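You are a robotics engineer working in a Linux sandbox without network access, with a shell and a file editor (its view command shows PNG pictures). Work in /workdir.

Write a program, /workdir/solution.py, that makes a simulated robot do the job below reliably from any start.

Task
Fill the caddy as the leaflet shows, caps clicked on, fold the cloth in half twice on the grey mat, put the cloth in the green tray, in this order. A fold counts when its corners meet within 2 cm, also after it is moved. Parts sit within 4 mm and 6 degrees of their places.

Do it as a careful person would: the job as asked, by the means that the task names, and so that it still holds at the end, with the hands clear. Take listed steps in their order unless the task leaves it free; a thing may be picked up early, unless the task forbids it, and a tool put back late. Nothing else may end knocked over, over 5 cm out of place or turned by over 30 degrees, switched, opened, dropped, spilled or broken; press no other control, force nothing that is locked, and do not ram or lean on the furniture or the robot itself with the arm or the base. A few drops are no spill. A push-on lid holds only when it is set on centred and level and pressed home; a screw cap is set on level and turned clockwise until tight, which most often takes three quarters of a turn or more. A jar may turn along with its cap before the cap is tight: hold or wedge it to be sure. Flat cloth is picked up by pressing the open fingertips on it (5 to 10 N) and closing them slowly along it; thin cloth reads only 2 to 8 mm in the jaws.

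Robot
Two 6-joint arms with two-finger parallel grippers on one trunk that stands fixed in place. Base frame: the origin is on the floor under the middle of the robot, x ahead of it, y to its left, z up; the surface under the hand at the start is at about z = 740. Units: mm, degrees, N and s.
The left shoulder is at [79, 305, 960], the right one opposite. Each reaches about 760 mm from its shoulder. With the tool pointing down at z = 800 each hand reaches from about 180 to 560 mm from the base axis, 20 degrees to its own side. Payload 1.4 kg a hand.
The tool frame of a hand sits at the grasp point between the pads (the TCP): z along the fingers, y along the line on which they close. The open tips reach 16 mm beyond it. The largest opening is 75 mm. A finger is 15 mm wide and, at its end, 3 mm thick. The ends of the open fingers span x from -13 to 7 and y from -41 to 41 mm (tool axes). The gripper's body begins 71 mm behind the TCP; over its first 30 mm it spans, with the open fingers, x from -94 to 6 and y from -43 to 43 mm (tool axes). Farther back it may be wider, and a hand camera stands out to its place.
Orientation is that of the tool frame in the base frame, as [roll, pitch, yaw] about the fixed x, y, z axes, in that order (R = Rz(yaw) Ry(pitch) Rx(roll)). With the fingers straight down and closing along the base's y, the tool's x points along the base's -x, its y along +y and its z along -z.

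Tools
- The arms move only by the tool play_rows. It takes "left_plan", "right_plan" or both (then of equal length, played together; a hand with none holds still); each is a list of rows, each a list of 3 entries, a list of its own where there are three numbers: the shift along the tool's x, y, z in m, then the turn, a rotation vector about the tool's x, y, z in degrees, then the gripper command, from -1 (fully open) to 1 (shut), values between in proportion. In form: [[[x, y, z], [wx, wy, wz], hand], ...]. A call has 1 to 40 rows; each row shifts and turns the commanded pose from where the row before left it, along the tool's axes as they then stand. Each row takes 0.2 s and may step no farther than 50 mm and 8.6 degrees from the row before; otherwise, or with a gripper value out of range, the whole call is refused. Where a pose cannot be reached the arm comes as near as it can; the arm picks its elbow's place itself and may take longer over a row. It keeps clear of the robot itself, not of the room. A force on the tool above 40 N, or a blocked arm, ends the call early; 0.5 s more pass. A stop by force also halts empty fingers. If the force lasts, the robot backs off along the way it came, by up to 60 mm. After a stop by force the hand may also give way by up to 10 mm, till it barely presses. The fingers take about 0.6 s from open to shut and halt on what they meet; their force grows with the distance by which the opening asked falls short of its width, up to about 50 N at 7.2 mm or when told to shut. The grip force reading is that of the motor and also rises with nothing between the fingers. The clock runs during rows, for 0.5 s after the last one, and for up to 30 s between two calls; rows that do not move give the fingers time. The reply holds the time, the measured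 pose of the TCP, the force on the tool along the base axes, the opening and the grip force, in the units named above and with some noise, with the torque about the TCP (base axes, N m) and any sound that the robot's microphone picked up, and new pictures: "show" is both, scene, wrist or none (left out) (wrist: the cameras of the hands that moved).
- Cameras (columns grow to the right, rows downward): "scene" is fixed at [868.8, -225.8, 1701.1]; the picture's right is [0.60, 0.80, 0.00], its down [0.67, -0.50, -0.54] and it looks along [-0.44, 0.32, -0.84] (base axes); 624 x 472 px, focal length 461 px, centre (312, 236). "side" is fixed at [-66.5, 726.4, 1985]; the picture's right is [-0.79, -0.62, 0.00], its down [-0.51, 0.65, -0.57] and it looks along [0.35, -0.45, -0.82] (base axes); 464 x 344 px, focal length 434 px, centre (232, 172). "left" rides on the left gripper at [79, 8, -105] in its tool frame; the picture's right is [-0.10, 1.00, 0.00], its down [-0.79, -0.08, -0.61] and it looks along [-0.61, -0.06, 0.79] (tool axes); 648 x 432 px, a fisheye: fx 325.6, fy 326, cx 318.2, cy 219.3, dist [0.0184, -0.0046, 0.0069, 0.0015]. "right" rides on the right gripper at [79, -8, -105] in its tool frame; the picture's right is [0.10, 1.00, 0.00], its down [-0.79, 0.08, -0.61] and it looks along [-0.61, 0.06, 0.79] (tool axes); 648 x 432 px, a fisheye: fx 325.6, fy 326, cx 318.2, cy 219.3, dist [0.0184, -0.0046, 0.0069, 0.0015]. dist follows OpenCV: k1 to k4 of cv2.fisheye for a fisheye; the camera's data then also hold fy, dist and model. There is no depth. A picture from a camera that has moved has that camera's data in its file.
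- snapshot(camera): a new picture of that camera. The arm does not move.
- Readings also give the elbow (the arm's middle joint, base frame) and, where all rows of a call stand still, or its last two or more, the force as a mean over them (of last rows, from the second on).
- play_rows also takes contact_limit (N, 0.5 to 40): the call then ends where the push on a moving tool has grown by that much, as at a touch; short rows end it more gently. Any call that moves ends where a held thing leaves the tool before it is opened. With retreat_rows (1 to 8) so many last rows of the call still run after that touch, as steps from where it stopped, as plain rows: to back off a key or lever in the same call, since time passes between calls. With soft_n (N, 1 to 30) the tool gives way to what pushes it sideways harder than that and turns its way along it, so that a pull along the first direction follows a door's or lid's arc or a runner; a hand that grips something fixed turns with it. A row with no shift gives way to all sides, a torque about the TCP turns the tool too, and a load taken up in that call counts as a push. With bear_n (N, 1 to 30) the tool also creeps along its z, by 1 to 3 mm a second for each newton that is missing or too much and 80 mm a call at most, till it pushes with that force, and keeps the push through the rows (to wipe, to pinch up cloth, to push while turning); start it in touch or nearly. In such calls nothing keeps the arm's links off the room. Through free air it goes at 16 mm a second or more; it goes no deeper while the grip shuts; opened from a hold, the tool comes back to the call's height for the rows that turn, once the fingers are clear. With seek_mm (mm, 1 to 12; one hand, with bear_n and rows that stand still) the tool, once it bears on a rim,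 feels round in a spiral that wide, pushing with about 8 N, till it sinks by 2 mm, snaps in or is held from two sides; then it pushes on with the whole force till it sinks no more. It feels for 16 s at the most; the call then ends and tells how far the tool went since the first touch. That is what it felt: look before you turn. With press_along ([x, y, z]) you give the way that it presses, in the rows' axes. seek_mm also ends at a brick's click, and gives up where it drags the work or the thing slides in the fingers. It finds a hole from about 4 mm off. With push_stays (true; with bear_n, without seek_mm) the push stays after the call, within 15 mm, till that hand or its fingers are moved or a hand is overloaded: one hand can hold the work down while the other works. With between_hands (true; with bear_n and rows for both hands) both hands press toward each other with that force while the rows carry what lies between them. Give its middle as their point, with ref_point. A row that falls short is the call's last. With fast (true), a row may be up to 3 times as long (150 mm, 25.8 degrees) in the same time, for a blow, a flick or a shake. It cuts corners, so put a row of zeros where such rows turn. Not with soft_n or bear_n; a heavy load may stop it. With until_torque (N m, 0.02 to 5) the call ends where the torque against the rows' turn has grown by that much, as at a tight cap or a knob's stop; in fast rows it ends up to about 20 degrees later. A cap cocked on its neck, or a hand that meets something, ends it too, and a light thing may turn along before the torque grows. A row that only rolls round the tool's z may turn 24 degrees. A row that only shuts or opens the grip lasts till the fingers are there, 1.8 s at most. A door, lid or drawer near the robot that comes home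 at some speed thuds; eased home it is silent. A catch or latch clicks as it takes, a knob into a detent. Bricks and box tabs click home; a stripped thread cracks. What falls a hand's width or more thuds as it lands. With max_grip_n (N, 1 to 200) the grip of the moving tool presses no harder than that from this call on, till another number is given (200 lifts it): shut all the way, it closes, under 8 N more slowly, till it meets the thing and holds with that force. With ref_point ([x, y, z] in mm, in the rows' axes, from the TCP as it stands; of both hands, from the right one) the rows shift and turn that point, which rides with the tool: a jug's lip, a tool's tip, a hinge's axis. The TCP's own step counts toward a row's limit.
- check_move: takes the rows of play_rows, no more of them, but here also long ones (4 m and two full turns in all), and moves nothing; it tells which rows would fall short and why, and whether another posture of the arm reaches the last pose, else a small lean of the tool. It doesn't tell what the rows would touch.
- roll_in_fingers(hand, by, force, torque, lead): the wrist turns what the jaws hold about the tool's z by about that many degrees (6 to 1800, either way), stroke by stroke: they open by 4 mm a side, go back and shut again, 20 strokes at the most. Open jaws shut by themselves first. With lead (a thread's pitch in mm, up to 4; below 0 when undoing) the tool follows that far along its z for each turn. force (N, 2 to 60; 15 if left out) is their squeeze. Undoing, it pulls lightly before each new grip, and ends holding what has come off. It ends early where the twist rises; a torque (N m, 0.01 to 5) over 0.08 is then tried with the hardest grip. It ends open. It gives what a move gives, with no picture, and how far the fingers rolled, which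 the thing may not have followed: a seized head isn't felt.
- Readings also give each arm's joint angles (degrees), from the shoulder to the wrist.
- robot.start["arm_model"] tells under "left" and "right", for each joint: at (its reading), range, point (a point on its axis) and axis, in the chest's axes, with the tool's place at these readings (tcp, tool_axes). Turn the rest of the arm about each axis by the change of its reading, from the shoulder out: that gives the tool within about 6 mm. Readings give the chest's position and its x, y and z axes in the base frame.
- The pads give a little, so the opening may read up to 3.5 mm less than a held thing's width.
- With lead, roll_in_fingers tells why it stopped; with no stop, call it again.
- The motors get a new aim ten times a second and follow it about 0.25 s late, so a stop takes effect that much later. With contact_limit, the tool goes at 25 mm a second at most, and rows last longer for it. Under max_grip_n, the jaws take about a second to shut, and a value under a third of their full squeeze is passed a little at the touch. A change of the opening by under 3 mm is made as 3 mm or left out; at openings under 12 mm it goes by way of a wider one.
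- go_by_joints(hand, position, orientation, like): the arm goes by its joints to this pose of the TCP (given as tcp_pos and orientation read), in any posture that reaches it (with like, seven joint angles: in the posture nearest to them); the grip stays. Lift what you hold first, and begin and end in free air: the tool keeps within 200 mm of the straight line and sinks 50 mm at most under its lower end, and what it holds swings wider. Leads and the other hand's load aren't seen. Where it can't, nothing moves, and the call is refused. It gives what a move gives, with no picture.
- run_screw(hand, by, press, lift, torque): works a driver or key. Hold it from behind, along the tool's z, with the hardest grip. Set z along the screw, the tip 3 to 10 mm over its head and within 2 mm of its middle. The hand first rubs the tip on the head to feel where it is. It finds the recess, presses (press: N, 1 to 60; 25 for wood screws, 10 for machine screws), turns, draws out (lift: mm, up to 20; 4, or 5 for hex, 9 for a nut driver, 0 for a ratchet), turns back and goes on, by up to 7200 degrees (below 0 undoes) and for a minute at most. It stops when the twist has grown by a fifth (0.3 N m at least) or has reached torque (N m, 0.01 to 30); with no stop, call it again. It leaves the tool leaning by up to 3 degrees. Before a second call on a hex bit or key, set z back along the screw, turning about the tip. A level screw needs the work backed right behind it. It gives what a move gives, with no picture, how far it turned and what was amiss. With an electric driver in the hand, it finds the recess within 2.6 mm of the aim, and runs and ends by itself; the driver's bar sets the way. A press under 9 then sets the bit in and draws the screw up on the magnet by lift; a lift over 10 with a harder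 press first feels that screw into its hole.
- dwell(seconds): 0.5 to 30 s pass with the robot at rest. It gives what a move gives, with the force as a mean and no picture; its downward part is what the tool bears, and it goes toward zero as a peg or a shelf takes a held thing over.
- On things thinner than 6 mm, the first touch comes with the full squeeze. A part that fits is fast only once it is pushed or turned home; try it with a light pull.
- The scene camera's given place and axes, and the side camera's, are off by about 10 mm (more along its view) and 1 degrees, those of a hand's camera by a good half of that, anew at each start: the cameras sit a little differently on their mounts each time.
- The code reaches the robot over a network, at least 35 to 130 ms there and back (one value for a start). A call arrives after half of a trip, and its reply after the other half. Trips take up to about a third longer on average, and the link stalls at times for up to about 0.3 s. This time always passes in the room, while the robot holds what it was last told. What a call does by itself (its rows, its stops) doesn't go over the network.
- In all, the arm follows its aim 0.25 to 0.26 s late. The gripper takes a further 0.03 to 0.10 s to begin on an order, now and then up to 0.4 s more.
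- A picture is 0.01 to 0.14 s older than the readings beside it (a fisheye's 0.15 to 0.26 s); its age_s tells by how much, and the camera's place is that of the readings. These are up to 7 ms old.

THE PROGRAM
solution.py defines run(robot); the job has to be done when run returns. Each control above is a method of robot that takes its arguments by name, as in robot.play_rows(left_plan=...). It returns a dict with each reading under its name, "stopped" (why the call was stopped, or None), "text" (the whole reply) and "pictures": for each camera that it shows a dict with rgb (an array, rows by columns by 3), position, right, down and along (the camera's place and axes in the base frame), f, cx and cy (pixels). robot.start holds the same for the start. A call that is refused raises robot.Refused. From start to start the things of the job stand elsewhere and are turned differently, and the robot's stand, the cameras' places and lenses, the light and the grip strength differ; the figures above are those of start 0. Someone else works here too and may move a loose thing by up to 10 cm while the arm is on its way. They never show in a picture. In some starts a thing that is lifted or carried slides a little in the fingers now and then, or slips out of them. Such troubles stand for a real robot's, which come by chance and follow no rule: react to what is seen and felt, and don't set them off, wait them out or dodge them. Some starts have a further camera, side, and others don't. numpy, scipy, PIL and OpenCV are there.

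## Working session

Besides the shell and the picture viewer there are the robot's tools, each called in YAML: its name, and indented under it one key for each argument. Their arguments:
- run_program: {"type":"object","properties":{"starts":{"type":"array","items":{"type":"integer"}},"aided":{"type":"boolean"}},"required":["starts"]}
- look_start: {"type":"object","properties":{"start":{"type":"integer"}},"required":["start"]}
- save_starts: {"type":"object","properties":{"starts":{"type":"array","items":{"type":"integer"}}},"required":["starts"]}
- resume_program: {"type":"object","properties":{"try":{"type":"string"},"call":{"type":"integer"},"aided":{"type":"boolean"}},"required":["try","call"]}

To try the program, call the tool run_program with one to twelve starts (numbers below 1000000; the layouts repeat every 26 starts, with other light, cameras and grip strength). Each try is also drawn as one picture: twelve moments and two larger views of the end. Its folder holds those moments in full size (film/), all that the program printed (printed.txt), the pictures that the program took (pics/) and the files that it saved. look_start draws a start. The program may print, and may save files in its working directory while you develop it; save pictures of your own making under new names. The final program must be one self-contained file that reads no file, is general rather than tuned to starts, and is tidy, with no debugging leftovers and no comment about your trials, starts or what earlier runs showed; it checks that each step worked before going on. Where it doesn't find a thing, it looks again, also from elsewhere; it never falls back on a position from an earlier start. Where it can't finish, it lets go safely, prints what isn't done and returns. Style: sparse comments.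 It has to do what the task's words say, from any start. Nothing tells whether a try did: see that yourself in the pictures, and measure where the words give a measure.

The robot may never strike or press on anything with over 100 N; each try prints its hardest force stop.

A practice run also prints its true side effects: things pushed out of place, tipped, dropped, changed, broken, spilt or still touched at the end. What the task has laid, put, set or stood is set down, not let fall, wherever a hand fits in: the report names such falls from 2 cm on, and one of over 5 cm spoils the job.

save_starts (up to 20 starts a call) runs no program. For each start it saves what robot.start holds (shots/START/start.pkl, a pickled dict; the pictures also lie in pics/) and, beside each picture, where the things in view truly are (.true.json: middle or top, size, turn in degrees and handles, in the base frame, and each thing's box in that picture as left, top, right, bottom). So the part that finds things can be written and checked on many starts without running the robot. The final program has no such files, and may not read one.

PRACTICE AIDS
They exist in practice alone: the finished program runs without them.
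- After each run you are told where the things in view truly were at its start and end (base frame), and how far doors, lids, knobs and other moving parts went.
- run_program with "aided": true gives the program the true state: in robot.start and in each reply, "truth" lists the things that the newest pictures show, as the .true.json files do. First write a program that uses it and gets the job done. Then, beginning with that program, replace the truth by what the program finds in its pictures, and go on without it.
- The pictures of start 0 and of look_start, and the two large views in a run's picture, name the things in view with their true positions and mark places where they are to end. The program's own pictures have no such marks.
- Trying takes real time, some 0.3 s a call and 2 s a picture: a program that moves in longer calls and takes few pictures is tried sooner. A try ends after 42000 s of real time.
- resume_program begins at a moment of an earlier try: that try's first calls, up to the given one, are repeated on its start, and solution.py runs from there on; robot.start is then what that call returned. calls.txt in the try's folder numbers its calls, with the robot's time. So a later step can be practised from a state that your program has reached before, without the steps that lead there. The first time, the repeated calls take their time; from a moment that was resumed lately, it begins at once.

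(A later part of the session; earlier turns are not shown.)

```bash
cd /workdir && cat > t75.py <<'E'
import glob,re,sys,numpy as np
rows=[]
for d in glob.glob('runs/1[4-9][0-9]_start*'):
    r=int(d[5:8])
    if not int(sys.argv[1])<=r<=int(sys.argv[2]) or r in(149,152): continue
    t=open(d+'/out.txt',errors='ignore').read();i=t.find('\nFOLD_ONCE')
    if i<0: continue
    t=t[i:];j=t.find('\nFOLD_AGAIN')
    if j<0: continue
    P=re.findall(r'pinch (\w)\w+ tilt (\d+) z (\S+) (\S+) -> (\S+) inner slid (\S+) opening (\S+)',t[:j]);I=re.search(r'inset (\S+) (\S+)',t)
    def tri(tag):
        m=re.search(r'\n(?:%s).*?\|(.*?)\|(.*?)\|(.*?)\|'%tag,t)
        Q=[np.array(x.split(','),float) for x in m.groups()];return [((p[0]-p[1])*.707,(p[0]+p[1])*.707,p[2]) for p in Q]
    F=np.array(re.search(r'FOLD_ONCE.*?\|(.*?)\|',t)[1].split(','),float);A=tri('above|FOLD_AGAIN');L=tri('laid');p=P[-1];a=np.array(I.groups(),float)
    rows.append((np.hypot(*a),'%-6s n%d %s t%-2s z%s,%s sl%-4s op%s in%d,%d F%d,%d | laid z%d,%d | c0 %d,%d c3 %d,%d,%d'%(d[5:].replace('_start','/'),len(P),*p[:4],*p[5:],*a,(F[0]+F[1])*.707,(F[1]-F[0])*.707,L[0][2],L[2][2],*A[0][:2],*A[2])))
rows.sort()
for r in rows: print('%.0f %s'%r)
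E
python3 t75.py 145 151
```

```text
33 150/0  n1 l t8  z-0.5,2.1 sl-1.3 op2.3 in-22,24 F-2,2 | laid z27,17 | c0 -12,2 c3 -10,0,5
34 145/3  n1 l t8  z0.4,2.9 sl-0.3 op3.1 in-24,24 F-7,-3 | laid z20,11 | c0 0,7 c3 -7,3,13
34 147/11 n1 l t9  z0.1,2.7 sl0.1  op2.8 in-24,24 F-9,-1 | laid z17,14 | c0 -7,1 c3 -14,-2,12
34 147/8  n1 l t8  z-0.3,2.4 sl0.2  op2.6 in-24,24 F-9,0 | laid z15,15 | c0 -9,-2 c3 -9,-2,10
34 146/12 n1 l t9  z0.1,2.7 sl1.3  op2.3 in-23,25 F-12,0 | laid z12,10 | c0 8,-2 c3 7,3,6
34 150/18 n1 l t15 z-0.9,1.8 sl-0.4 op3.3 in-25,23 F-10,-6 | laid z23,9 | c0 0,3 c3 -13,-2,17
34 145/23 n1 r t22 z-0.6,2.3 sl-1.9 op3.4 in-20,28 F-6,-6 | laid z29,14 | c0 5,0 c3 -22,-2,9
34 148/22 n1 r t28 z-0.8,2.1 sl-1.6 op2.7 in-31,15 F-9,-2 | laid z18,11 | c0 -10,4 c3 -19,-3,7
35 147/12 n1 l t9  z0.2,2.9 sl0.1  op2.0 in-24,25 F-7,-3 | laid z13,13 | c0 1,1 c3 -20,0,10
35 148/2  n1 l t9  z-0.1,2.4 sl-0.2 op2.9 in-24,25 F-13,0 | laid z15,11 | c0 -9,-2 c3 -18,-2,10
35 150/2  n1 l t9  z0.2,2.8 sl-0.2 op2.9 in-24,25 F-11,-7 | laid z15,11 | c0 -12,0 c3 -13,-3,6
35 151/3  n1 l t8  z-0.3,2.2 sl0.2  op2.8 in-24,25 F-9,-1 | laid z18,15 | c0 -11,-1 c3 -21,0,9
35 145/18 n1 l t17 z-0.3,2.4 sl1.6  op3.3 in-23,26 F-13,-3 | laid z25,11 | c0 13,3 c3 -9,4,17
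35 146/3  n1 l t8  z-0.3,2.3 sl-0.9 op2.8 in-25,25 F-9,-3 | laid z17,15 | c0 0,2 c3 -3,-2,9
35 147/3  n1 l t9  z-0.8,1.9 sl-0.2 op2.8 in-25,25 F-12,-3 | laid z14,13 | c0 -12,0 c3 -23,-2,10
35 151/15 n1 l t9  z-0.2,2.6 sl-0.4 op2.9 in-25,25 F-2,4 | laid z26,16 | c0 2,-12 c3 -12,4,6
35 151/22 n1 l t10 z-0.7,1.8 sl0.3  op2.7 in-25,25 F-6,-4 | laid z20,18 | c0 14,7 c3 4,-2,8
35 148/15 n1 l t8  z-0.2,2.3 sl-0.1 op2.9 in-24,26 F-9,-9 | laid z21,14 | c0 7,11 c3 -5,0,9
36 148/23 n1 r t24 z0.1,2.8 sl2.4  op4.1 in-22,28 F-3,-9 | laid z24,19 | c0 22,-15 c3 -4,-1,10
36 145/4  n1 l t11 z-1.3,1.3 sl-0.9 op2.5 in-26,25 F-10,-2 | laid z16,5 | c0 12,2 c3 -28,1,15
36 146/14 n1 l t8  z-0.2,2.3 sl0.4  op2.8 in-26,25 F-6,-6 | laid z27,11 | c0 2,3 c3 -4,-2,11
36 147/10 n1 l t9  z0.1,2.7 sl0.3  op2.8 in-26,25 F-10,-2 | laid z16,11 | c0 -11,1 c3 -21,-1,10
36 150/12 n1 l t8  z-0.1,2.6 sl-0.0 op2.0 in-26,25 F-10,-2 | laid z14,13 | c0 -7,-2 c3 -8,-2,7
36 150/14 n1 l t8  z-0.3,2.3 sl0.0  op2.8 in-25,26 F-10,-2 | laid z14,9 | c0 -12,2 c3 -21,4,8
36 150/4  n1 l t11 z-0.8,1.7 sl0.2  op2.5 in-26,25 F-8,-4 | laid z24,10 | c0 -1,1 c3 -18,-1,17
36 145/5  n1 r t9  z-0.3,2.6 sl1.4  op3.0 in-24,27 F-6,-12 | laid z25,18 | c0 -10,2 c3 -22,-4,7
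36 151/23 n1 r t13 z0.6,3.2 sl2.6  op2.6 in-23,28 F20,-27 | laid z40,13 | c0 7,21 c3 -24,-11,19
36 147/14 n1 l t8  z0.1,2.6 sl0.4  op2.8 in-22,29 F-12,-2 | laid z28,22 | c0 9,2 c3 0,2,5
37 145/14 n1 l t9  z-0.6,2.2 sl-0.3 op2.2 in-27,25 F-9,-4 | laid z12,10 | c0 1,0 c3 -24,-1,11
37 148/5  n1 r t9  z0.1,2.8 sl1.2  op2.3 in-25,27 F-12,-2 | laid z17,16 | c0 -14,2 c3 -23,0,9
37 150/3  n1 l t9  z-0.2,2.4 sl0.8  op3.4 in-27,25 F-12,-3 | laid z14,8 | c0 -15,0 c3 -14,-1,9
37 145/12 n1 l t9  z0.4,3.0 sl-0.3 op2.0 in-28,24 F-10,-2 | laid z14,15 | c0 3,0 c3 -16,-1,9
37 146/0  n1 l t9  z-0.6,1.8 sl3.5  op3.8 in-24,28 F-2,-3 | laid z33,10 | c0 20,2 c3 -7,0,17
37 148/4  n1 l t9  z-1.1,1.7 sl0.7  op3.6 in-28,24 F-8,-1 | laid z15,6 | c0 -9,0 c3 -14,2,17
37 151/24 n1 r t8  z0.8,4.1 sl-2.5 op2.4 in-29,23 F-9,-1 | laid z26,17 | c0 -7,-2 c3 -16,0,9
37 147/13 n1 l t9  z0.2,2.8 sl0.4  op3.4 in-26,27 F-9,-2 | laid z15,14 | c0 6,0 c3 -12,-2,12
37 148/0  n1 l t8  z-0.3,2.3 sl0.9  op2.3 in-26,27 F-5,-5 | laid z26,14 | c0 -1,2 c3 -16,-2,5
37 151/14 n1 l t9  z-0.2,2.6 sl1.4  op3.0 in-27,26 F-9,-2 | laid z14,13 | c0 0,9 c3 -24,1,9
37 151/5  n1 r t9  z-0.1,2.9 sl1.7  op2.1 in-26,27 F-11,0 | laid z12,10 | c0 -14,0 c3 -26,2,8
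38 146/5  n1 r t9  z-0.1,2.6 sl3.2  op3.5 in-26,28 F-9,4 | laid z21,9 | c0 -10,-12 c3 -9,0,16
39 148/13 n1 l t9  z0.0,2.6 sl2.8  op3.4 in-27,28 F-12,-2 | laid z26,22 | c0 2,7 c3 2,-4,5
40 148/18 n1 l t14 z-1.0,1.7 sl2.8  op2.6 in-29,27 F-11,-1 | laid z20,9 | c0 2,-1 c3 -21,2,17
41 150/24 n1 r t9  z-0.1,3.2 sl1.0  op2.4 in-34,23 F0,3 | laid z30,11 | c0 -19,-16 c3 -16,-8,20
45 151/4  n2 l t9  z-1.1,1.6 sl-1.9 op2.5 in-31,32 F-9,-3 | laid z39,17 | c0 5,4 c3 -25,12,12
45 151/0  n2 l t8  z-0.5,2.3 sl-1.4 op2.1 in-32,32 F9,-29 | laid z35,23 | c0 -5,21 c3 -16,-15,6
45 151/18 n2 l t12 z-0.9,1.9 sl-0.4 op3.3 in-29,35 F-10,-2 | laid z25,6 | c0 3,2 c3 -10,4,14
46 145/0  n2 l t8  z-0.5,2.1 sl0.5  op2.5 in-32,33 F-4,-9 | laid z36,20 | c0 8,8 c3 -21,-11,5
46 146/4  n2 l t8  z-1.2,1.7 sl-1.0 op3.0 in-34,31 F-6,-21 | laid z29,20 | c0 -1,16 c3 -4,-7,9
46 151/1  n2 r t8  z-0.9,2.8 sl-6.1 op3.2 in-35,30 F-11,-2 | laid z31,17 | c0 2,0 c3 -22,-15,7
47 147/1  n2 r t15 z-0.6,2.7 sl0.9  op2.3 in-33,34 F-8,-9 | laid z33,16 | c0 2,7 c3 -25,-8,9
```

```bash
cd /workdir && for d in 151_start4 151_start0 151_start18 145_start0 146_start4 151_start1 147_start1 151_start3 151_start14; do echo "== $d"; sed -n '/^FOLD_ONCE/,/ inset /p' runs/$d/out.txt | grep -a -E "^end|pinch|raised|blue" | head -5| sed -E 's/ +/ /g; s/, /,/g' | cut -c1-120; done
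```

```text
== 151_start4
end left 126 c3 -4,162,1| -4,-9,2| -8,2,10| 296 307 top 12 41.0 75.0 err 1.8,-0.4
 pinch left tilt 9 z -1.0 1.6 -> 0.9 inner slid -0.8 opening 1.5
raised 133 c3 -7,157,1| -48,-50,44| -6,4,10| 254 302 top 45 1.5 75.0 
 blue 1.00 21
end left 139 c3 -7,157,1| -1,-7,16| -6,4,10| 291 302 top 17 52.4 75.0 err 5.9,3.2
== 151_start0
end left 151 c3 -30,165,1| 28,-14,4| -10,6,10| 288 307 top 19 40.9 75.0 UNSEEN
end left 154 c3 -30,165,1| 28,-14,4| -10,6,10| 288 307 top 19 40.9 75.0 err 0.3,1.1
end left 157 c3 -30,165,1| 28,-14,4| -10,6,10| 288 307 top 19 40.9 75.0 UNSEEN
end left 160 c3 -30,165,1| 28,-14,4| -10,6,10| 288 307 top 19 40.9 75.0 UNSEEN
end left 163 c3 -30,165,1| 28,-14,4| -10,6,10| 288 307 top 19 40.9 75.0 UNSEEN
== 151_start18
end left 110 c3 -27,176,1| -6,-9,3| -7,6,10| 293 308 top 13 41.1 74.4 err 1.9,0.1
 pinch left tilt 12 z -0.8 2.0 -> 1.2 inner slid -2.1 opening 1.9
raised 121 c3 -31,172,2| -51,-46,41| -3,9,10| 252 303 top 43 1.9 74.4 
 blue 1.00 21
end left 127 c3 -31,172,1| -2,-3,11| -3,9,10| 291 303 top 12 51.8 74.4 err 5.3,1.6
== 145_start0
end left 98 c3 -9,148,1| 3,-10,2| -7,3,10| 294 307 top 16 40.7 44.1 err 4.9,-0.7
 pinch left tilt 9 z -0.6 2.3 -> 1.9 inner slid 0.3 opening 1.9
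raised 105 c3 -22,133,12| -42,-39,39| -7,3,10| 258 292 top 51 1.9 44.1 
 blue 1.00 21
end left 111 c3 -15,140,9| 14,-3,0| -6,3,10| 293 299 top 19 52.1 44.1 err 4.4,1.1
== 146_start4
end left 100 c3 -7,160,1| 11,-20,2| -13,-1,13| 290 307 top 21 41.4 42.0 err 6.3,-0.1
 pinch left tilt 9 z -0.8 2.1 -> 1.3 inner slid -0.8 opening 1.9
raised 107 c3 -21,146,13| -28,-52,36| -13,1,13| 245 293 top 49 1.7 42.0 
 blue 1.00 21
end left 113 c3 -15,152,10| 16,-13,-5| -13,1,13| 287 299 top 21 51.5 42.0 err 3.1,8.2
== 151_start1
end right 155 c3 -60,176,4| -6,-10,-1| -9,-3,2| 299 306 top 13 42.2 41.0 err 1.4,-0.0
 pinch right tilt 8 z 1.5 7.4 -> 1.7 inner slid -15.6 opening 0.0
raised 166 c3 -61,171,4| 2,-19,-1| -9,-3,2| 283 302 top 13 42.2 0.0 
end right 172 c3 -61,171,2| 6,-2,0| -9,-3,2| 298 302 top 12 42.2 51.7 err 0.4,4.6
 pinch right tilt 8 z -0.9 2.8 -> 0.9 inner slid -6.1 opening 3.2
== 147_start1
end right 951 c3 -28,140,1| 1,-13,15| -0,4,2| 290 307 top 16 43.3 41.0 err 4.2,1.1
 pinch right tilt 17 z -0.5 2.2 -> 1.3 inner slid 4.6 opening 1.7
raised 959 c3 -33,134,1| -45,-60,49| -0,4,2| 259 302 top 50 43.3 1.6 
 blue 1.00 21
end right 965 c3 -33,135,1| 5,-2,9| -0,4,2| 295 303 top 10 43.3 51.6 err 9.6,1.9
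== 151_start3
end left 64 c3 2,147,1| -6,-8,2| -10,4,10| 296 308 top 13 40.9 75.0 err 2.3,-0.1
 pinch left tilt 8 z -0.3 2.2 -> 2.1 inner slid 0.2 opening 2.8
raised 73 c3 -55,98,44| 0,-1,1| -10,5,10| 256 264 top 45 2.8 75.0 
 blue 0.00 21
== 151_start14
end left 59 c3 0,175,1| -5,-8,2| -6,4,10| 295 307 top 12 40.8 75.0 err 2.7,-0.9
 pinch left tilt 9 z -0.2 2.6 -> 2.0 inner slid 1.4 opening 3.0
raised 66 c3 -59,122,41| 1,-2,1| -2,10,10| 248 261 top 42 2.2 75.0 
 blue 0.00 21
```

```bash
cd /workdir
PYTHONPATH=. python3 - <<'E'
from ed import *
f='src/l_pinch.py'
sub(f,"        depth = min(range(depth, min(depth + 17, 72 - out), 4) or [72 - out], key=lambda depth: -3 < self.off_mat(edge + depth * way) < 12)\n","")
sub(f,"one fingertip outside an edge and the other so deep on the cloth, both clear of the mat's rim","one fingertip outside an edge, clear of the mat's rim, and the other so deep on the cloth")
sub(f,"np.clip(15 * tool.R[2, 0], -4.5, 4.5)","np.clip(25 * tool.R[2, 0], K('side', -9), 4.5)")
sub(f,"def top_corner(view, rough, out):","def top_corner(view, rough, out, radius):")
sub(f,"(norm(grid.xy + 8) < 32)","(norm(grid.xy + radius / 4) < radius)")
f='src/m_cloth.py'
sub(f,"def even_up(self, arm, corner, edges, inset, leeway):","def even_up(self, arm, corner, edges, inset, leeway, radius=32):")
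sub(f,"top_corner(view, corner, out)","top_corner(view, corner, out, radius)")
sub(f,"""        for arm, end in ((self.right, self.right), (self.peeler, self.left)):
            self.even_up(arm, corners[end], (edge.R[:, 0], HAND[end.side] * edge.R[:, 1]), K('in1', 9), K('close1', 7))
""","""        self.even_up(self.peeler, corners[self.left], edge.R.T[:2], K('in1', 9), K('close1', 9), 20)
""")
sub(f,"def take_corners(self, corners):","""def facings(self, arm, edge):
        \"\"\"The ways round in which a hand may take its corner to lay it at an edge.\"\"\"
        hand = arm.facing = HAND[arm.side]
        with suppress(Stuck):
            if slant(self.holding(arm, (edge * Pose([0, hand * SIDE / 2, 7])).p, edge.R @ heading(45 * hand))) < 25:
                return -hand, hand
        return [-hand]

    def take_corners(self, corners, edge):""")
sub(f,"+ more, 1, (-hand, hand))","+ more, 1, self.facings(arm, edge))")
sub(f,"self.take_corners(self.near_corners())","self.take_corners(self.near_corners(), goal)")
sub(f,"for more in (0, 4, 12, 12, 24):","for more in (0, 0, 4, 4, 12, 20):")
sub(f,"def left_behind(self, view, corner, inward):","def left_behind(self, view, corner, inward, share=.5):")
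sub(f,"return blueness(view, spots) > .5","return blueness(view, spots) > share")
sub(f,"self.left_behind(view, corner - 6 * out, rot(2, -12) @ -out)","self.left_behind(view, corner - 3 * out, rot(2, -12) @ -out, .8)")
f='dev/cdbg.py'
sub(f,"    if arm.opening > 15: self._f0 = f\n","""    if arm.opening > 15:
        self._f0 = f; C = _corners(self)
        if C is not None: log('     pin', *[(np.array([way, np.cross(UP, way)]) @ (f[1] - c)).round() for c in C if norm(c - f[0]) < 50][:2])
""")
sub('dev/cgo.py',"except Stuck as e: log('STUCK', e)","except Stuck as e: log('STUCK', e, *[f.name for f in traceback.extract_tb(e.__traceback__)][2:])")
sub('t34.py','lambda v, c, o: c - 20 * o','lambda v, c, o, r: c - 20 * o')
E
cat > dev/le.py <<'E'
_fa = Folder.fold_again
def fold_again(self):
    arm, corner, target = self.peeler, self.ends[self.left], self.ends[self.right]
    across = unit(target - corner); ahead = np.cross(UP, across); way = unit(across - ahead); spot = corner + 42 * ahead + 45 * across
    self.park(self.other(arm)); Z = []
    with suppress(Stuck):
        for lean in (4, -4, 4, -4):
            tool = self.posture(arm, spot + 2.4 * UP, way, 1, [lean], width=70, also=[40 * UP])
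            if not Z: self.hover(arm, tool, 70)
            self.touch(arm, tool, -3.5 * UP)
            T = arm.tool(); f = T.carry(fingertip(T.R) + np.array([[0, 1, 0], [0, -1, 0]]) * arm.opening / 2); f = f[np.argsort(f @ way)]
            Z.append(f[:, 2] - MAT); self.relax(arm); self.rise(arm, 15)
        self.rise(arm)
        log('LEAN tilt %.0f' % slant(tool), np.round(Z, 1).tolist())
    _fa(self)
Folder.fold_again = fold_again
E
./var.sh none "[dict()]" dbg cdbg cgo; python3 t34.py "{}" "[0,1,5,6,20,23,24]" | cut -c1-200; ./var.sh none "[dict(h=29)]" dbg cdbg le cgo
```

```text
0        site [-15.   7.] 0 left ov2 ov1once tilt 27 gap 30 |  ov4 ov2gain tilt 27 gap 30 |  ov6       drape skew -5 tilt 45 ov2 ov38 ov30 ov20stow tilt 45 gap 30 | 
1        site [-30.  -8.] 10 right ov5 ov2once tilt 36 gap 30 |  ov6 ov14gain tilt 23 gap 30 |        tray tilt 27 [-0.  0.] 6 -> -14 (-14) ov14       drape skew -31 tilt 42 ov3 ov25 ov31 ov18       t
5        site [ 0. -8.] 0 right ov2 ov3once tilt 27 gap 30 |  ov6 ov3gain tilt 23 gap 30 |        tray tilt 0 [-0.  0.] 5 -> -9 (-9) ov2       drape skew -2 tilt 36 ov2 ov16 ov7 ov3       tray tilt 0 
6        site [15.  7.] 0 left ov2 ov1once tilt 27 gap 30 |  ov4 ov2gain tilt 28 gap 30 |        tray tilt 0 [-0. -0.] -5 -> -10 (-10) ov6       drape skew -3 tilt 39 ov2 ov16 ov13 ov3       tray tilt
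20        site [15. 22.] 0 left ov2 ov1once tilt 27 gap 30 |  ov4 ov2gain tilt 35 gap 30 |        tray tilt 0 [-0.  0.] -12 -> -10 (-10) ov6       drape skew -4 tilt 39 ov2 ov22 ov4 ov3       tray til
23        site [-15.  -8.] 10 right ov2 ov3once tilt 27 gap 30 |  ov6 ov3gain tilt 23 gap 30 |        tray tilt 0 [-0.  0.] -8 -> -14 (-14) ov2       drape skew -4 tilt 39 ov6 ov22 ov11 ov20       tra
24        site [ 0. -8.] 0 right ov2 ov3once tilt 27 gap 30 |  ov6 ov3gain tilt 23 gap 30 |        tray tilt 3 [-0.  0.] -15 -> -9 (-9) ov2       drape skew -2 tilt 36 ov2 ov16 ov7 ov3       tray tilt
```

run_program:
  starts: [0,1,3,4,6,14,15,18,20,22,23,24]
  aided: true

```text
start 0: the program ran to its end; ended at 288 s after 173 calls; force stops 0; side effects: wb cloth is still touched; picture: runs/153_start0/film.png
truly, at the start (base frame, mm): marker caddy middle [598.0, 318.0, 764.0], turned 62.0 degrees; black marker middle [373.0, 447.0, 755.0], turned -90.0 degrees; blue marker middle [373.0, 535.0, 755.0], turned -90.0 degrees; red marker middle [373.0, 405.0, 755.0], turned -90.0 degrees; green marker middle [373.0, 491.0, 755.0], turned -90.0 degrees; board eraser middle [590.0, 507.0, 755.0], turned 161.0 degrees; board spray bottle middle [312.0, 299.0, 798.0], turned 27.0 degrees; black marker cap middle [473.0, 379.0, 750.0], turned 96.0 degrees; blue marker cap middle [448.0, 322.0, 750.0], turned 25.0 degrees; red marker cap middle [458.0, 271.0, 750.0], turned -10.0 degrees; green marker cap middle [359.0, 366.0, 750.0], turned -173.0 degrees; cloth middle [445.0, 37.0, 744.0], its own corners [[273.0, 169.0, 741.0], [312.0, -134.0, 743.0], [617.0, -90.0, 743.0], [580.0, 196.0, 743.0]], 99% lying open; grey mat top [484.0, 45.0,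 742.0], turned -90.0 degrees; tray top [589.0, -276.0, 744.0], turned -92.0 degrees
truly, at the end (base frame, mm): marker caddy middle [598.0, 318.0, 764.0], turned 62.0 degrees; black marker middle [373.0, 447.0, 755.0], turned -90.0 degrees; blue marker middle [373.0, 535.0, 755.0], turned -90.0 degrees; red marker middle [373.0, 405.0, 755.0], turned -90.0 degrees; green marker middle [373.0, 491.0, 755.0], turned -90.0 degrees; board eraser middle [590.0, 507.0, 755.0], turned 161.0 degrees; board spray bottle middle [644.0, 363.0, 805.0], turned -68.0 degrees; black marker cap middle [473.0, 379.0, 750.0], turned 96.0 degrees; blue marker cap middle [448.0, 322.0, 750.0], turned 25.0 degrees; red marker cap middle [458.0, 271.0, 750.0], turned -10.0 degrees; green marker cap middle [359.0, 366.0, 750.0], turned -173.0 degrees; cloth middle [395.0, -39.0, 747.0], its own corners [[460.0, -110.0, 744.0], [464.0, -113.0, 743.0], [460.0, -113.0, 742.0], [459.0, -112.0, 745.0]], 27% lying open; grey mat top [484.0, 45.0, 742.0], turned -90.0 degrees; tray top [589.0, -276.0, 744.0], turned -92.0 degrees; green tray middle [589.0, -276.0, 755.0], turned -92.0 degrees; blue charging module middle [559.0, -440.0, 762.0], turned -87.0 degrees
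calls 173 real 478

start 1: the program ran to its end; ended at 218 s after 99 calls; force stops 0; side effects: wb cloth is still touched; picture: runs/153_start1/film.png
truly, at the start (base frame, mm): marker caddy middle [689.0, 77.0, 763.0], turned -174.0 degrees; black marker middle [473.0, 147.0, 755.0], turned -90.0 degrees; blue marker middle [473.0, 235.0, 755.0], turned -90.0 degrees; red marker middle [473.0, 105.0, 755.0], turned -90.0 degrees; green marker middle [473.0, 191.0, 755.0], turned -90.0 degrees; board eraser middle [657.0, 225.0, 755.0], turned -103.0 degrees; board spray bottle middle [375.0, -120.0, 798.0], turned -109.0 degrees; black marker cap middle [454.0, 25.0, 750.0], turned 161.0 degrees; blue marker cap middle [392.0, -14.0, 750.0], turned -91.0 degrees; red marker cap middle [631.0, -65.0, 752.0], turned -139.0 degrees; green marker cap middle [362.0, 231.0, 750.0], turned 118.0 degrees; cloth middle [613.0, -254.0, 744.0], its own corners [[433.0, -133.0, 743.0], [491.0, -433.0, 743.0], [792.0, -370.0, 741.0], [738.0, -86.0, 743.0]], 99% lying open; grey mat top [584.0, -255.0, 742.0], turned -90.0 degrees; tray top [654.0, -588.0, 744.0], turned -84.0 degrees
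truly, at the end (base frame, mm): marker caddy middle [689.0, 77.0, 763.0], turned -174.0 degrees; black marker middle [473.0, 147.0, 755.0], turned -90.0 degrees; blue marker middle [473.0, 235.0, 755.0], turned -90.0 degrees; red marker middle [473.0, 105.0, 755.0], turned -90.0 degrees; green marker middle [473.0, 191.0, 755.0], turned -90.0 degrees; board eraser middle [657.0, 225.0, 755.0], turned -103.0 degrees; board spray bottle middle [625.0, 92.0, 804.0], turned -145.0 degrees; black marker cap middle [454.0, 25.0, 750.0], turned 161.0 degrees; blue marker cap middle [392.0, -14.0, 750.0], turned -91.0 degrees; red marker cap middle [631.0, -65.0, 752.0], turned -139.0 degrees; green marker cap middle [362.0, 231.0, 750.0], turned 118.0 degrees; cloth middle [497.0, -279.0, 744.0], its own corners [[566.0, -134.0, 745.0], [543.0, -413.0, 761.0], [567.0, -433.0, 743.0], [577.0, -126.0, 743.0]], 51% lying open; grey mat top [584.0, -255.0, 742.0], turned -90.0 degrees; tray top [654.0, -588.0, 744.0], turned -84.0 degrees; green tray middle [654.0, -588.0, 755.0], turned -84.0 degrees; blue charging module middle [659.0, -740.0, 762.0], turned -87.0 degrees
calls 99 real 346

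start 3: the program ran to its end; ended at 459 s after 218 calls; force stops 0; side effects: none; picture: runs/153_start3/film.png
truly, at the start (base frame, mm): marker caddy middle [557.0, 248.0, 763.0], turned -171.0 degrees; black marker middle [373.0, 397.0, 755.0], turned -90.0 degrees; blue marker middle [373.0, 485.0, 755.0], turned -90.0 degrees; red marker middle [373.0, 355.0, 755.0], turned -90.0 degrees; green marker middle [373.0, 441.0, 755.0], turned -90.0 degrees; board eraser middle [669.0, 444.0, 755.0], turned 115.0 degrees; board spray bottle middle [512.0, 400.0, 798.0], turned -144.0 degrees; black marker cap middle [531.0, 483.0, 750.0], turned 92.0 degrees; blue marker cap middle [363.0, 272.0, 750.0], turned -70.0 degrees; red marker cap middle [464.0, 522.0, 750.0], turned -166.0 degrees; green marker cap middle [273.0, 469.0, 750.0], turned 80.0 degrees; cloth middle [473.0, -29.0, 744.0], its own corners [[293.0, 92.0, 743.0], [351.0, -208.0, 743.0], [652.0, -145.0, 743.0], [598.0, 139.0, 743.0]], 99% lying open; grey mat top [484.0, -5.0, 742.0], turned -90.0 degrees; tray top [680.0, -327.0, 744.0], turned -90.0 degrees
truly, at the end (base frame, mm): marker caddy middle [557.0, 248.0, 763.0], turned -171.0 degrees; black marker middle [373.0, 397.0, 755.0], turned -90.0 degrees; blue marker middle [373.0, 485.0, 755.0], turned -90.0 degrees; red marker middle [373.0, 355.0, 755.0], turned -90.0 degrees; green marker middle [373.0, 441.0, 755.0], turned -90.0 degrees; board eraser middle [669.0, 444.0, 755.0], turned 115.0 degrees; board spray bottle middle [512.0, 400.0, 798.0], turned -144.0 degrees; black marker cap middle [531.0, 483.0, 750.0], turned 92.0 degrees; blue marker cap middle [363.0, 272.0, 750.0], turned -70.0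 degrees; red marker cap middle [464.0, 522.0, 750.0], turned -166.0 degrees; green marker cap middle [273.0, 469.0, 750.0], turned 80.0 degrees; cloth middle [684.0, -347.0, 749.0], its own corners [[754.0, -430.0, 751.0], [753.0, -416.0, 746.0], [749.0, -417.0, 745.0], [757.0, -417.0, 750.0]], 26% lying open; grey mat top [484.0, -5.0, 742.0], turned -90.0 degrees; tray top [670.0, -333.0, 744.0], turned -91.0 degrees
calls 218 real 716

start 4: the program ran to its end; ended at 296 s after 165 calls; force stops 0; side effects: wb cloth is still touched; picture: runs/153_start4/film.png
truly, at the start (base frame, mm): marker caddy middle [601.0, 348.0, 763.0], turned 131.0 degrees; black marker middle [373.0, 447.0, 755.0], turned -90.0 degrees; blue marker middle [373.0, 535.0, 755.0], turned -90.0 degrees; red marker middle [373.0, 405.0, 755.0], turned -90.0 degrees; green marker middle [373.0, 491.0, 755.0], turned -90.0 degrees; board eraser middle [580.0, 525.0, 755.0], turned 60.0 degrees; board spray bottle middle [388.0, 284.0, 798.0], turned -156.0 degrees; black marker cap middle [320.0, 331.0, 750.0], turned -85.0 degrees; blue marker cap middle [431.0, 357.0, 750.0], turned -128.0 degrees; red marker cap middle [476.0, 251.0, 751.0], turned 85.0 degrees; green marker cap middle [487.0, 554.0, 750.0], turned 136.0 degrees; cloth middle [511.0, 55.0, 744.0], its own corners [[341.0, 189.0, 743.0], [376.0, -115.0, 743.0], [681.0, -74.0, 743.0], [648.0, 213.0, 743.0]], 99% lying open; grey mat top [484.0, 45.0, 742.0], turned -90.0 degrees; tray top [662.0, -274.0, 744.0], turned -88.0 degrees
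truly, at the end (base frame, mm): marker caddy middle [601.0, 348.0, 763.0], turned 131.0 degrees; black marker middle [373.0, 447.0, 755.0], turned -90.0 degrees; blue marker middle [373.0, 535.0, 755.0], turned -90.0 degrees; red marker middle [373.0, 405.0, 755.0], turned -90.0 degrees; green marker middle [373.0, 491.0, 755.0], turned -90.0 degrees; board eraser middle [580.0, 525.0, 755.0], turned 60.0 degrees; board spray bottle middle [574.0, 407.0, 804.0], turned -100.0 degrees; black marker cap middle [320.0, 331.0, 750.0], turned -85.0 degrees; blue marker cap middle [431.0, 357.0, 750.0], turned -128.0 degrees; red marker cap middle [476.0, 251.0, 751.0], turned 85.0 degrees; green marker cap middle [487.0, 554.0, 750.0], turned 136.0 degrees; cloth middle [398.0, -25.0, 747.0], its own corners [[469.0, -101.0, 743.0], [461.0, -103.0, 743.0], [468.0, -103.0, 742.0], [454.0, -88.0, 747.0]], 27% lying open; grey mat top [484.0, 45.0, 742.0], turned -90.0 degrees; tray top [662.0, -274.0, 744.0], turned -88.0 degrees; green tray middle [662.0, -274.0, 755.0], turned -88.0 degrees; blue charging module middle [559.0, -440.0, 762.0], turned -87.0 degrees
calls 165 real 476

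start 6: the program ran to its end; ended at 294 s after 140 calls; force stops 0; side effects: wb cloth is still touched; picture: runs/153_start6/film.png
truly, at the start (base frame, mm): marker caddy middle [545.0, 317.0, 763.0], turned 88.0 degrees; black marker middle [323.0, 397.0, 755.0], turned -90.0 degrees; blue marker middle [323.0, 485.0, 755.0], turned -90.0 degrees; red marker middle [323.0, 355.0, 755.0], turned -90.0 degrees; green marker middle [323.0, 441.0, 755.0], turned -90.0 degrees; board eraser middle [494.0, 482.0, 755.0], turned 7.0 degrees; board spray bottle middle [415.0, 212.0, 798.0], turned 90.0 degrees; black marker cap middle [208.0, 421.0, 750.0], turned -66.0 degrees; blue marker cap middle [341.0, 232.0, 750.0], turned -174.0 degrees; red marker cap middle [415.0, 297.0, 750.0], turned -3.0 degrees; green marker cap middle [333.0, 305.0, 750.0], turned -129.0 degrees; cloth middle [410.0, 6.0, 744.0], its own corners [[239.0, 139.0, 743.0], [276.0, -165.0, 743.0], [581.0, -122.0, 743.0], [546.0, 165.0, 743.0]], 99% lying open; grey mat top [434.0, -5.0, 742.0], turned -90.0 degrees; tray top [505.0, -336.0, 744.0], turned -95.0 degrees
truly, at the end (base frame, mm): marker caddy middle [545.0, 317.0, 763.0], turned 88.0 degrees; black marker middle [323.0, 397.0, 755.0], turned -90.0 degrees; blue marker middle [323.0, 485.0, 755.0], turned -90.0 degrees; red marker middle [323.0, 355.0, 755.0], turned -90.0 degrees; green marker middle [323.0, 441.0, 755.0], turned -90.0 degrees; board eraser middle [494.0, 482.0, 755.0], turned 7.0 degrees; board spray bottle middle [565.0, 379.0, 804.0], turned 17.0 degrees; black marker cap middle [208.0, 421.0, 750.0], turned -66.0 degrees; blue marker cap middle [341.0, 232.0, 750.0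], turned -174.0 degrees; red marker cap middle [415.0, 297.0, 750.0], turned -3.0 degrees; green marker cap middle [333.0, 305.0, 750.0], turned -129.0 degrees; cloth middle [416.0, -28.0, 773.0], its own corners [[274.0, 82.0, 745.0], [352.0, -141.0, 893.0], [585.0, -153.0, 743.0], [517.0, 149.0, 743.0]], 80% lying open; grey mat top [434.0, -5.0, 742.0], turned -90.0 degrees; tray top [505.0, -336.0, 744.0], turned -95.0 degrees; green tray middle [505.0, -336.0, 755.0], turned -95.0 degrees; blue charging module middle [509.0, -490.0, 762.0], turned -87.0 degrees
calls 140 real 319

start 14: the program ran to its end; ended at 498 s after 239 calls; force stops 0; side effects: none; picture: runs/153_start14/film.png
truly, at the start (base frame, mm): marker caddy middle [522.0, 297.0, 763.0], turned -86.0 degrees; black marker middle [373.0, 347.0, 755.0], turned -90.0 degrees; blue marker middle [373.0, 435.0, 755.0], turned -90.0 degrees; red marker middle [373.0, 305.0, 755.0], turned -90.0 degrees; green marker middle [373.0, 391.0, 755.0], turned -90.0 degrees; board eraser middle [652.0, 215.0, 755.0], turned -85.0 degrees; board spray bottle middle [535.0, 440.0, 798.0], turned 80.0 degrees; black marker cap middle [367.0, 246.0, 750.0], turned -37.0 degrees; blue marker cap middle [290.0, 194.0, 750.0], turned 41.0 degrees; red marker cap middle [377.0, 160.0, 750.0], turned 153.0 degrees; green marker cap middle [428.0, 218.0, 750.0], turned -153.0 degrees; cloth middle [520.0, -78.0, 744.0], its own corners [[362.0, 70.0, 743.0], [370.0, -235.0, 743.0], [678.0, -221.0, 743.0], [671.0, 67.0, 743.0]], 99% lying open; grey mat top [484.0, -55.0, 742.0], turned -90.0 degrees; tray top [715.0, -398.0, 744.0], turned -92.0 degrees
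truly, at the end (base frame, mm): marker caddy middle [522.0, 297.0, 763.0], turned -86.0 degrees; black marker middle [373.0, 347.0, 755.0], turned -90.0 degrees; blue marker middle [373.0, 435.0, 755.0], turned -90.0 degrees; red marker middle [373.0, 305.0, 755.0], turned -90.0 degrees; green marker middle [373.0, 391.0, 755.0], turned -90.0 degrees; board eraser middle [652.0, 215.0, 755.0], turned -85.0 degrees; board spray bottle middle [535.0, 440.0, 798.0], turned 80.0 degrees; black marker cap middle [367.0, 246.0, 750.0], turned -37.0 degrees; blue marker cap middle [290.0, 194.0, 750.0], turned 41.0 degrees; red marker cap middle [377.0, 160.0, 750.0], turned 153.0 degrees; green marker cap middle [428.0, 218.0, 750.0], turned -153.0 degrees; cloth middle [695.0, -408.0, 748.0], its own corners [[769.0, -482.0, 753.0], [769.0, -478.0, 750.0], [768.0, -476.0, 745.0], [771.0, -471.0, 751.0]], 26% lying open; grey mat top [484.0, -55.0, 742.0], turned -90.0 degrees; tray top [690.0, -394.0, 744.0], turned -91.0 degrees
calls 239 real 736

start 15: the program ran to its end; ended at 506 s after 248 calls; force stops 0; side effects: none; picture: runs/153_start15/film.png
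truly, at the start (base frame, mm): marker caddy middle [584.0, 212.0, 764.0], turned 44.0 degrees; black marker middle [373.0, 347.0, 755.0], turned -90.0 degrees; blue marker middle [373.0, 435.0, 755.0], turned -90.0 degrees; red marker middle [373.0, 305.0, 755.0], turned -90.0 degrees; green marker middle [373.0, 391.0, 755.0], turned -90.0 degrees; board eraser middle [639.0, 396.0, 755.0], turned -171.0 degrees; board spray bottle middle [513.0, 364.0, 798.0], turned -111.0 degrees; black marker cap middle [440.0, 250.0, 750.0], turned 77.0 degrees; blue marker cap middle [390.0, 174.0, 750.0], turned -156.0 degrees; red marker cap middle [291.0, 245.0, 750.0], turned 103.0 degrees; green marker cap middle [272.0, 350.0, 750.0], turned 65.0 degrees; cloth middle [450.0, -87.0, 744.0], its own corners [[284.0, 52.0, 743.0], [309.0, -252.0, 743.0], [616.0, -221.0, 743.0], [592.0, 67.0, 743.0]], 99% lying open; grey mat top [484.0, -55.0, 742.0], turned -90.0 degrees; tray top [641.0, -386.0, 744.0], turned -89.0 degrees
truly, at the end (base frame, mm): marker caddy middle [584.0, 212.0, 764.0], turned 44.0 degrees; black marker middle [373.0, 347.0, 755.0], turned -90.0 degrees; blue marker middle [373.0, 435.0, 755.0], turned -90.0 degrees; red marker middle [373.0, 305.0, 755.0], turned -90.0 degrees; green marker middle [373.0, 391.0, 755.0], turned -90.0 degrees; board eraser middle [639.0, 396.0, 755.0], turned -171.0 degrees; board spray bottle middle [513.0, 364.0, 798.0], turned -111.0 degrees; black marker cap middle [440.0, 250.0, 750.0], turned 77.0 degrees; blue marker cap middle [390.0, 174.0, 750.0], turned -156.0 degrees; red marker cap middle [291.0, 245.0, 750.0], turned 103.0 degrees; green marker cap middle [272.0, 350.0, 750.0], turned 65.0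 degrees; cloth middle [633.0, -390.0, 759.0], its own corners [[716.0, -490.0, 747.0], [705.0, -468.0, 747.0], [546.0, -266.0, 747.0], [728.0, -469.0, 745.0]], 32% lying open; grey mat top [484.0, -55.0, 742.0], turned -90.0 degrees; tray top [631.0, -394.0, 744.0], turned -90.0 degrees
calls 248 real 749

start 18: the program ran to its end; ended at 525 s after 260 calls; force stops 0; side effects: none; picture: runs/153_start18/film.png
truly, at the start (base frame, mm): marker caddy middle [691.0, 256.0, 763.0], turned 2.0 degrees; black marker middle [473.0, 397.0, 755.0], turned -90.0 degrees; blue marker middle [473.0, 485.0, 755.0], turned -90.0 degrees; red marker middle [473.0, 355.0, 755.0], turned -90.0 degrees; green marker middle [473.0, 441.0, 755.0], turned -90.0 degrees; board eraser middle [718.0, 420.0, 755.0], turned 51.0 degrees; board spray bottle middle [516.0, 222.0, 798.0], turned 91.0 degrees; black marker cap middle [392.0, 222.0, 750.0], turned -145.0 degrees; blue marker cap middle [440.0, 222.0, 750.0], turned -79.0 degrees; red marker cap middle [358.0, 466.0, 750.0], turned -42.0 degrees; green marker cap middle [533.0, 302.0, 750.0], turned -52.0 degrees; cloth middle [584.0, -5.0, 744.0], its own corners [[413.0, 127.0, 743.0], [450.0, -176.0, 743.0], [755.0, -132.0, 743.0], [720.0, 153.0, 743.0]], 99% lying open; grey mat top [584.0, -5.0, 742.0], turned -90.0 degrees; tray top [759.0, -339.0, 744.0], turned -96.0 degrees
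truly, at the end (base frame, mm): marker caddy middle [691.0, 256.0, 763.0], turned 2.0 degrees; black marker middle [473.0, 397.0, 755.0], turned -90.0 degrees; blue marker middle [473.0, 485.0, 755.0], turned -90.0 degrees; red marker middle [473.0, 355.0, 755.0], turned -90.0 degrees; green marker middle [473.0, 441.0, 755.0], turned -90.0 degrees; board eraser middle [718.0, 420.0, 755.0], turned 51.0 degrees; board spray bottle middle [754.0, 237.0, 804.0], turned 91.0 degrees; black marker cap middle [392.0, 222.0, 750.0], turned -145.0 degrees; blue marker cap middle [440.0, 222.0, 750.0], turned -79.0 degrees; red marker cap middle [358.0, 466.0, 750.0], turned -42.0 degrees; green marker cap middle [533.0, 302.0, 750.0], turned -52.0 degrees; cloth middle [728.0, -323.0, 760.0], its own corners [[793.0, -426.0, 745.0], [787.0, -415.0, 745.0], [671.0, -230.0, 741.0], [799.0, -422.0, 760.0]], 30% lying open; grey mat top [584.0, -5.0, 742.0], turned -90.0 degrees; tray top [731.0, -345.0, 744.0], turned -96.0 degrees
calls 260 real 763

start 20: the program ran to its end; ended at 564 s after 289 calls; force stops 0; side effects: none; picture: runs/153_start20/film.png
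truly, at the start (base frame, mm): marker caddy middle [478.0, 255.0, 763.0], turned -85.0 degrees; black marker middle [323.0, 347.0, 755.0], turned -90.0 degrees; blue marker middle [323.0, 435.0, 755.0], turned -90.0 degrees; red marker middle [323.0, 305.0, 755.0], turned -90.0 degrees; green marker middle [323.0, 391.0, 755.0], turned -90.0 degrees; board eraser middle [468.0, 405.0, 755.0], turned 8.0 degrees; board spray bottle middle [364.0, 215.0, 798.0], turned -176.0 degrees; black marker cap middle [289.0, 151.0, 750.0], turned 169.0 degrees; blue marker cap middle [383.0, 150.0, 750.0], turned 16.0 degrees; red marker cap middle [564.0, 329.0, 750.0], turned -90.0 degrees; green marker cap middle [579.0, 263.0, 750.0], turned -129.0 degrees; cloth middle [396.0, -65.0, 744.0], its own corners [[214.0, 51.0, 741.0], [278.0, -247.0, 743.0], [578.0, -176.0, 743.0], [517.0, 106.0, 743.0]], 99% lying open; grey mat top [434.0, -55.0, 742.0], turned -90.0 degrees; tray top [592.0, -380.0, 744.0], turned -102.0 degrees
truly, at the end (base frame, mm): marker caddy middle [478.0, 255.0, 763.0], turned -85.0 degrees; black marker middle [323.0, 347.0, 755.0], turned -90.0 degrees; blue marker middle [323.0, 435.0, 755.0], turned -90.0 degrees; red marker middle [323.0, 305.0, 755.0], turned -90.0 degrees; green marker middle [323.0, 391.0, 755.0], turned -90.0 degrees; board eraser middle [468.0, 405.0, 755.0], turned 8.0 degrees; board spray bottle middle [462.0, 194.0, 804.0], turned 175.0 degrees; black marker cap middle [289.0, 151.0, 750.0], turned 169.0 degrees; blue marker cap middle [383.0, 150.0, 750.0], turned 16.0 degrees; red marker cap middle [564.0, 329.0, 750.0], turned -90.0 degrees; green marker cap middle [579.0, 263.0, 750.0], turned -129.0 degrees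; cloth middle [603.0, -389.0, 755.0], its own corners [[668.0, -452.0, 757.0], [660.0, -466.0, 745.0], [666.0, -451.0, 750.0], [669.0, -448.0, 761.0]], 24% lying open; grey mat top [434.0, -55.0, 742.0], turned -90.0 degrees; tray top [588.0, -378.0, 744.0], turned -92.0 degrees
calls 289 real 878

start 22: the program ran to its end; ended at 432 s after 217 calls; force stops 0; side effects: none; picture: runs/153_start22/film.png
truly, at the start (base frame, mm): marker caddy middle [589.0, 200.0, 763.0], turned -90.0 degrees; black marker middle [423.0, 297.0, 755.0], turned -90.0 degrees; blue marker middle [423.0, 385.0, 755.0], turned -90.0 degrees; red marker middle [423.0, 255.0, 755.0], turned -90.0 degrees; green marker middle [423.0, 341.0, 755.0], turned -90.0 degrees; board eraser middle [595.0, 369.0, 755.0], turned -155.0 degrees; board spray bottle middle [480.0, 180.0, 798.0], turned -35.0 degrees; black marker cap middle [350.0, 95.0, 750.0], turned 29.0 degrees; blue marker cap middle [322.0, 309.0, 750.0], turned 0.0 degrees; red marker cap middle [674.0, 239.0, 750.0], turned 13.0 degrees; green marker cap middle [475.0, 123.0, 750.0], turned -176.0 degrees; cloth middle [582.0, -85.0, 744.0], its own corners [[408.0, 44.0, 743.0], [451.0, -259.0, 743.0], [755.0, -209.0, 741.0], [715.0, 77.0, 743.0]], 99% lying open; grey mat top [534.0, -105.0, 742.0], turned -90.0 degrees; tray top [609.0, -443.0, 744.0], turned -91.0 degrees
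truly, at the end (base frame, mm): marker caddy middle [589.0, 200.0, 763.0], turned -90.0 degrees; black marker middle [423.0, 297.0, 755.0], turned -90.0 degrees; blue marker middle [423.0, 385.0, 755.0], turned -90.0 degrees; red marker middle [423.0, 255.0, 755.0], turned -90.0 degrees; green marker middle [423.0, 341.0, 755.0], turned -90.0 degrees; board eraser middle [595.0, 369.0, 755.0], turned -155.0 degrees; board spray bottle middle [480.0, 180.0, 798.0], turned -35.0 degrees; black marker cap middle [350.0, 95.0, 750.0], turned 29.0 degrees; blue marker cap middle [322.0, 309.0, 750.0], turned 0.0 degrees; red marker cap middle [674.0, 239.0, 750.0], turned 13.0 degrees; green marker cap middle [475.0, 123.0, 750.0], turned -176.0 degrees; cloth middle [579.0, -428.0, 758.0], its own corners [[699.0, -509.0, 757.0], [590.0, -467.0, 748.0], [602.0, -336.0, 741.0], [698.0, -513.0, 763.0]], 35% lying open; grey mat top [534.0, -105.0, 742.0], turned -90.0 degrees; tray top [609.0, -443.0, 744.0], turned -91.0 degrees
calls 217 real 718

start 23: the program ran to its end; ended at 412 s after 224 calls; force stops 0; side effects: none; picture: runs/153_start23/film.png
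truly, at the start (base frame, mm): marker caddy middle [540.0, 184.0, 763.0], turned -91.0 degrees; black marker middle [373.0, 297.0, 755.0], turned -90.0 degrees; blue marker middle [373.0, 385.0, 755.0], turned -90.0 degrees; red marker middle [373.0, 255.0, 755.0], turned -90.0 degrees; green marker middle [373.0, 341.0, 755.0], turned -90.0 degrees; board eraser middle [633.0, 368.0, 755.0], turned -149.0 degrees; board spray bottle middle [518.0, 320.0, 798.0], turned -155.0 degrees; black marker cap middle [306.0, 106.0, 750.0], turned 169.0 degrees; blue marker cap middle [408.0, 153.0, 750.0], turned 133.0 degrees; red marker cap middle [688.0, 108.0, 750.0], turned 177.0 degrees; green marker cap middle [425.0, 99.0, 750.0], turned -174.0 degrees; cloth middle [439.0, -120.0, 744.0], its own corners [[269.0, 13.0, 741.0], [304.0, -290.0, 743.0], [609.0, -248.0, 743.0], [576.0, 38.0, 743.0]], 99% lying open; grey mat top [484.0, -105.0, 742.0], turned -90.0 degrees; tray top [595.0, -416.0, 744.0], turned -98.0 degrees
truly, at the end (base frame, mm): marker caddy middle [540.0, 184.0, 763.0], turned -91.0 degrees; black marker middle [373.0, 297.0, 755.0], turned -90.0 degrees; blue marker middle [373.0, 385.0, 755.0], turned -90.0 degrees; red marker middle [373.0, 255.0, 755.0], turned -90.0 degrees; green marker middle [373.0, 341.0, 755.0], turned -90.0 degrees; board eraser middle [633.0, 368.0, 755.0], turned -149.0 degrees; board spray bottle middle [518.0, 320.0, 798.0], turned -155.0 degrees; black marker cap middle [306.0, 106.0, 750.0], turned 169.0 degrees; blue marker cap middle [408.0, 153.0, 750.0], turned 133.0 degrees; red marker cap middle [688.0, 108.0, 750.0], turned 177.0 degrees; green marker cap middle [425.0, 99.0, 750.0], turned -174.0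 degrees; cloth middle [611.0, -431.0, 750.0], its own corners [[669.0, -525.0, 760.0], [675.0, -492.0, 749.0], [664.0, -512.0, 745.0], [670.0, -507.0, 755.0]], 27% lying open; grey mat top [484.0, -105.0, 742.0], turned -90.0 degrees; tray top [595.0, -416.0, 744.0], turned -98.0 degrees
calls 224 real 674

start 24: the program ran to its end; ended at 489 s after 239 calls; force stops 0; side effects: none; picture: runs/153_start24/film.png
truly, at the start (base frame, mm): marker caddy middle [494.0, 211.0, 763.0], turned -103.0 degrees; black marker middle [323.0, 297.0, 755.0], turned -90.0 degrees; blue marker middle [323.0, 385.0, 755.0], turned -90.0 degrees; red marker middle [323.0, 255.0, 755.0], turned -90.0 degrees; green marker middle [323.0, 341.0, 755.0], turned -90.0 degrees; board eraser middle [544.0, 371.0, 755.0], turned -23.0 degrees; board spray bottle middle [612.0, 156.0, 798.0], turned 4.0 degrees; black marker cap middle [314.0, 115.0, 750.0], turned 28.0 degrees; blue marker cap middle [235.0, 128.0, 750.0], turned -21.0 degrees; red marker cap middle [294.0, 151.0, 750.0], turned -113.0 degrees; green marker cap middle [276.0, 432.0, 750.0], turned -65.0 degrees; cloth middle [481.0, -129.0, 744.0], its own corners [[315.0, 10.0, 743.0], [340.0, -294.0, 743.0], [647.0, -263.0, 741.0], [623.0, 24.0, 743.0]], 99% lying open; grey mat top [434.0, -105.0, 742.0], turned -90.0 degrees; tray top [644.0, -424.0, 744.0], turned -105.0 degrees
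truly, at the end (base frame, mm): marker caddy middle [494.0, 211.0, 763.0], turned -103.0 degrees; black marker middle [323.0, 297.0, 755.0], turned -90.0 degrees; blue marker middle [323.0, 385.0, 755.0], turned -90.0 degrees; red marker middle [323.0, 255.0, 755.0], turned -90.0 degrees; green marker middle [323.0, 341.0, 755.0], turned -90.0 degrees; board eraser middle [544.0, 371.0, 755.0], turned -23.0 degrees; board spray bottle middle [462.0, 158.0, 804.0], turned -121.0 degrees; black marker cap middle [314.0, 115.0, 750.0], turned 28.0 degrees; blue marker cap middle [235.0, 128.0, 750.0], turned -21.0 degrees; red marker cap middle [294.0, 151.0, 750.0], turned -113.0 degrees; green marker cap middle [276.0, 432.0, 750.0], turned -65.0 degrees; cloth middle [637.0, -432.0, 748.0], its own corners [[691.0, -520.0, 751.0], [685.0, -521.0, 750.0], [685.0, -520.0, 745.0], [685.0, -519.0, 752.0]], 27% lying open; grey mat top [434.0, -105.0, 742.0], turned -90.0 degrees; tray top [631.0, -423.0, 744.0], turned -106.0 degrees
calls 239 real 738
```

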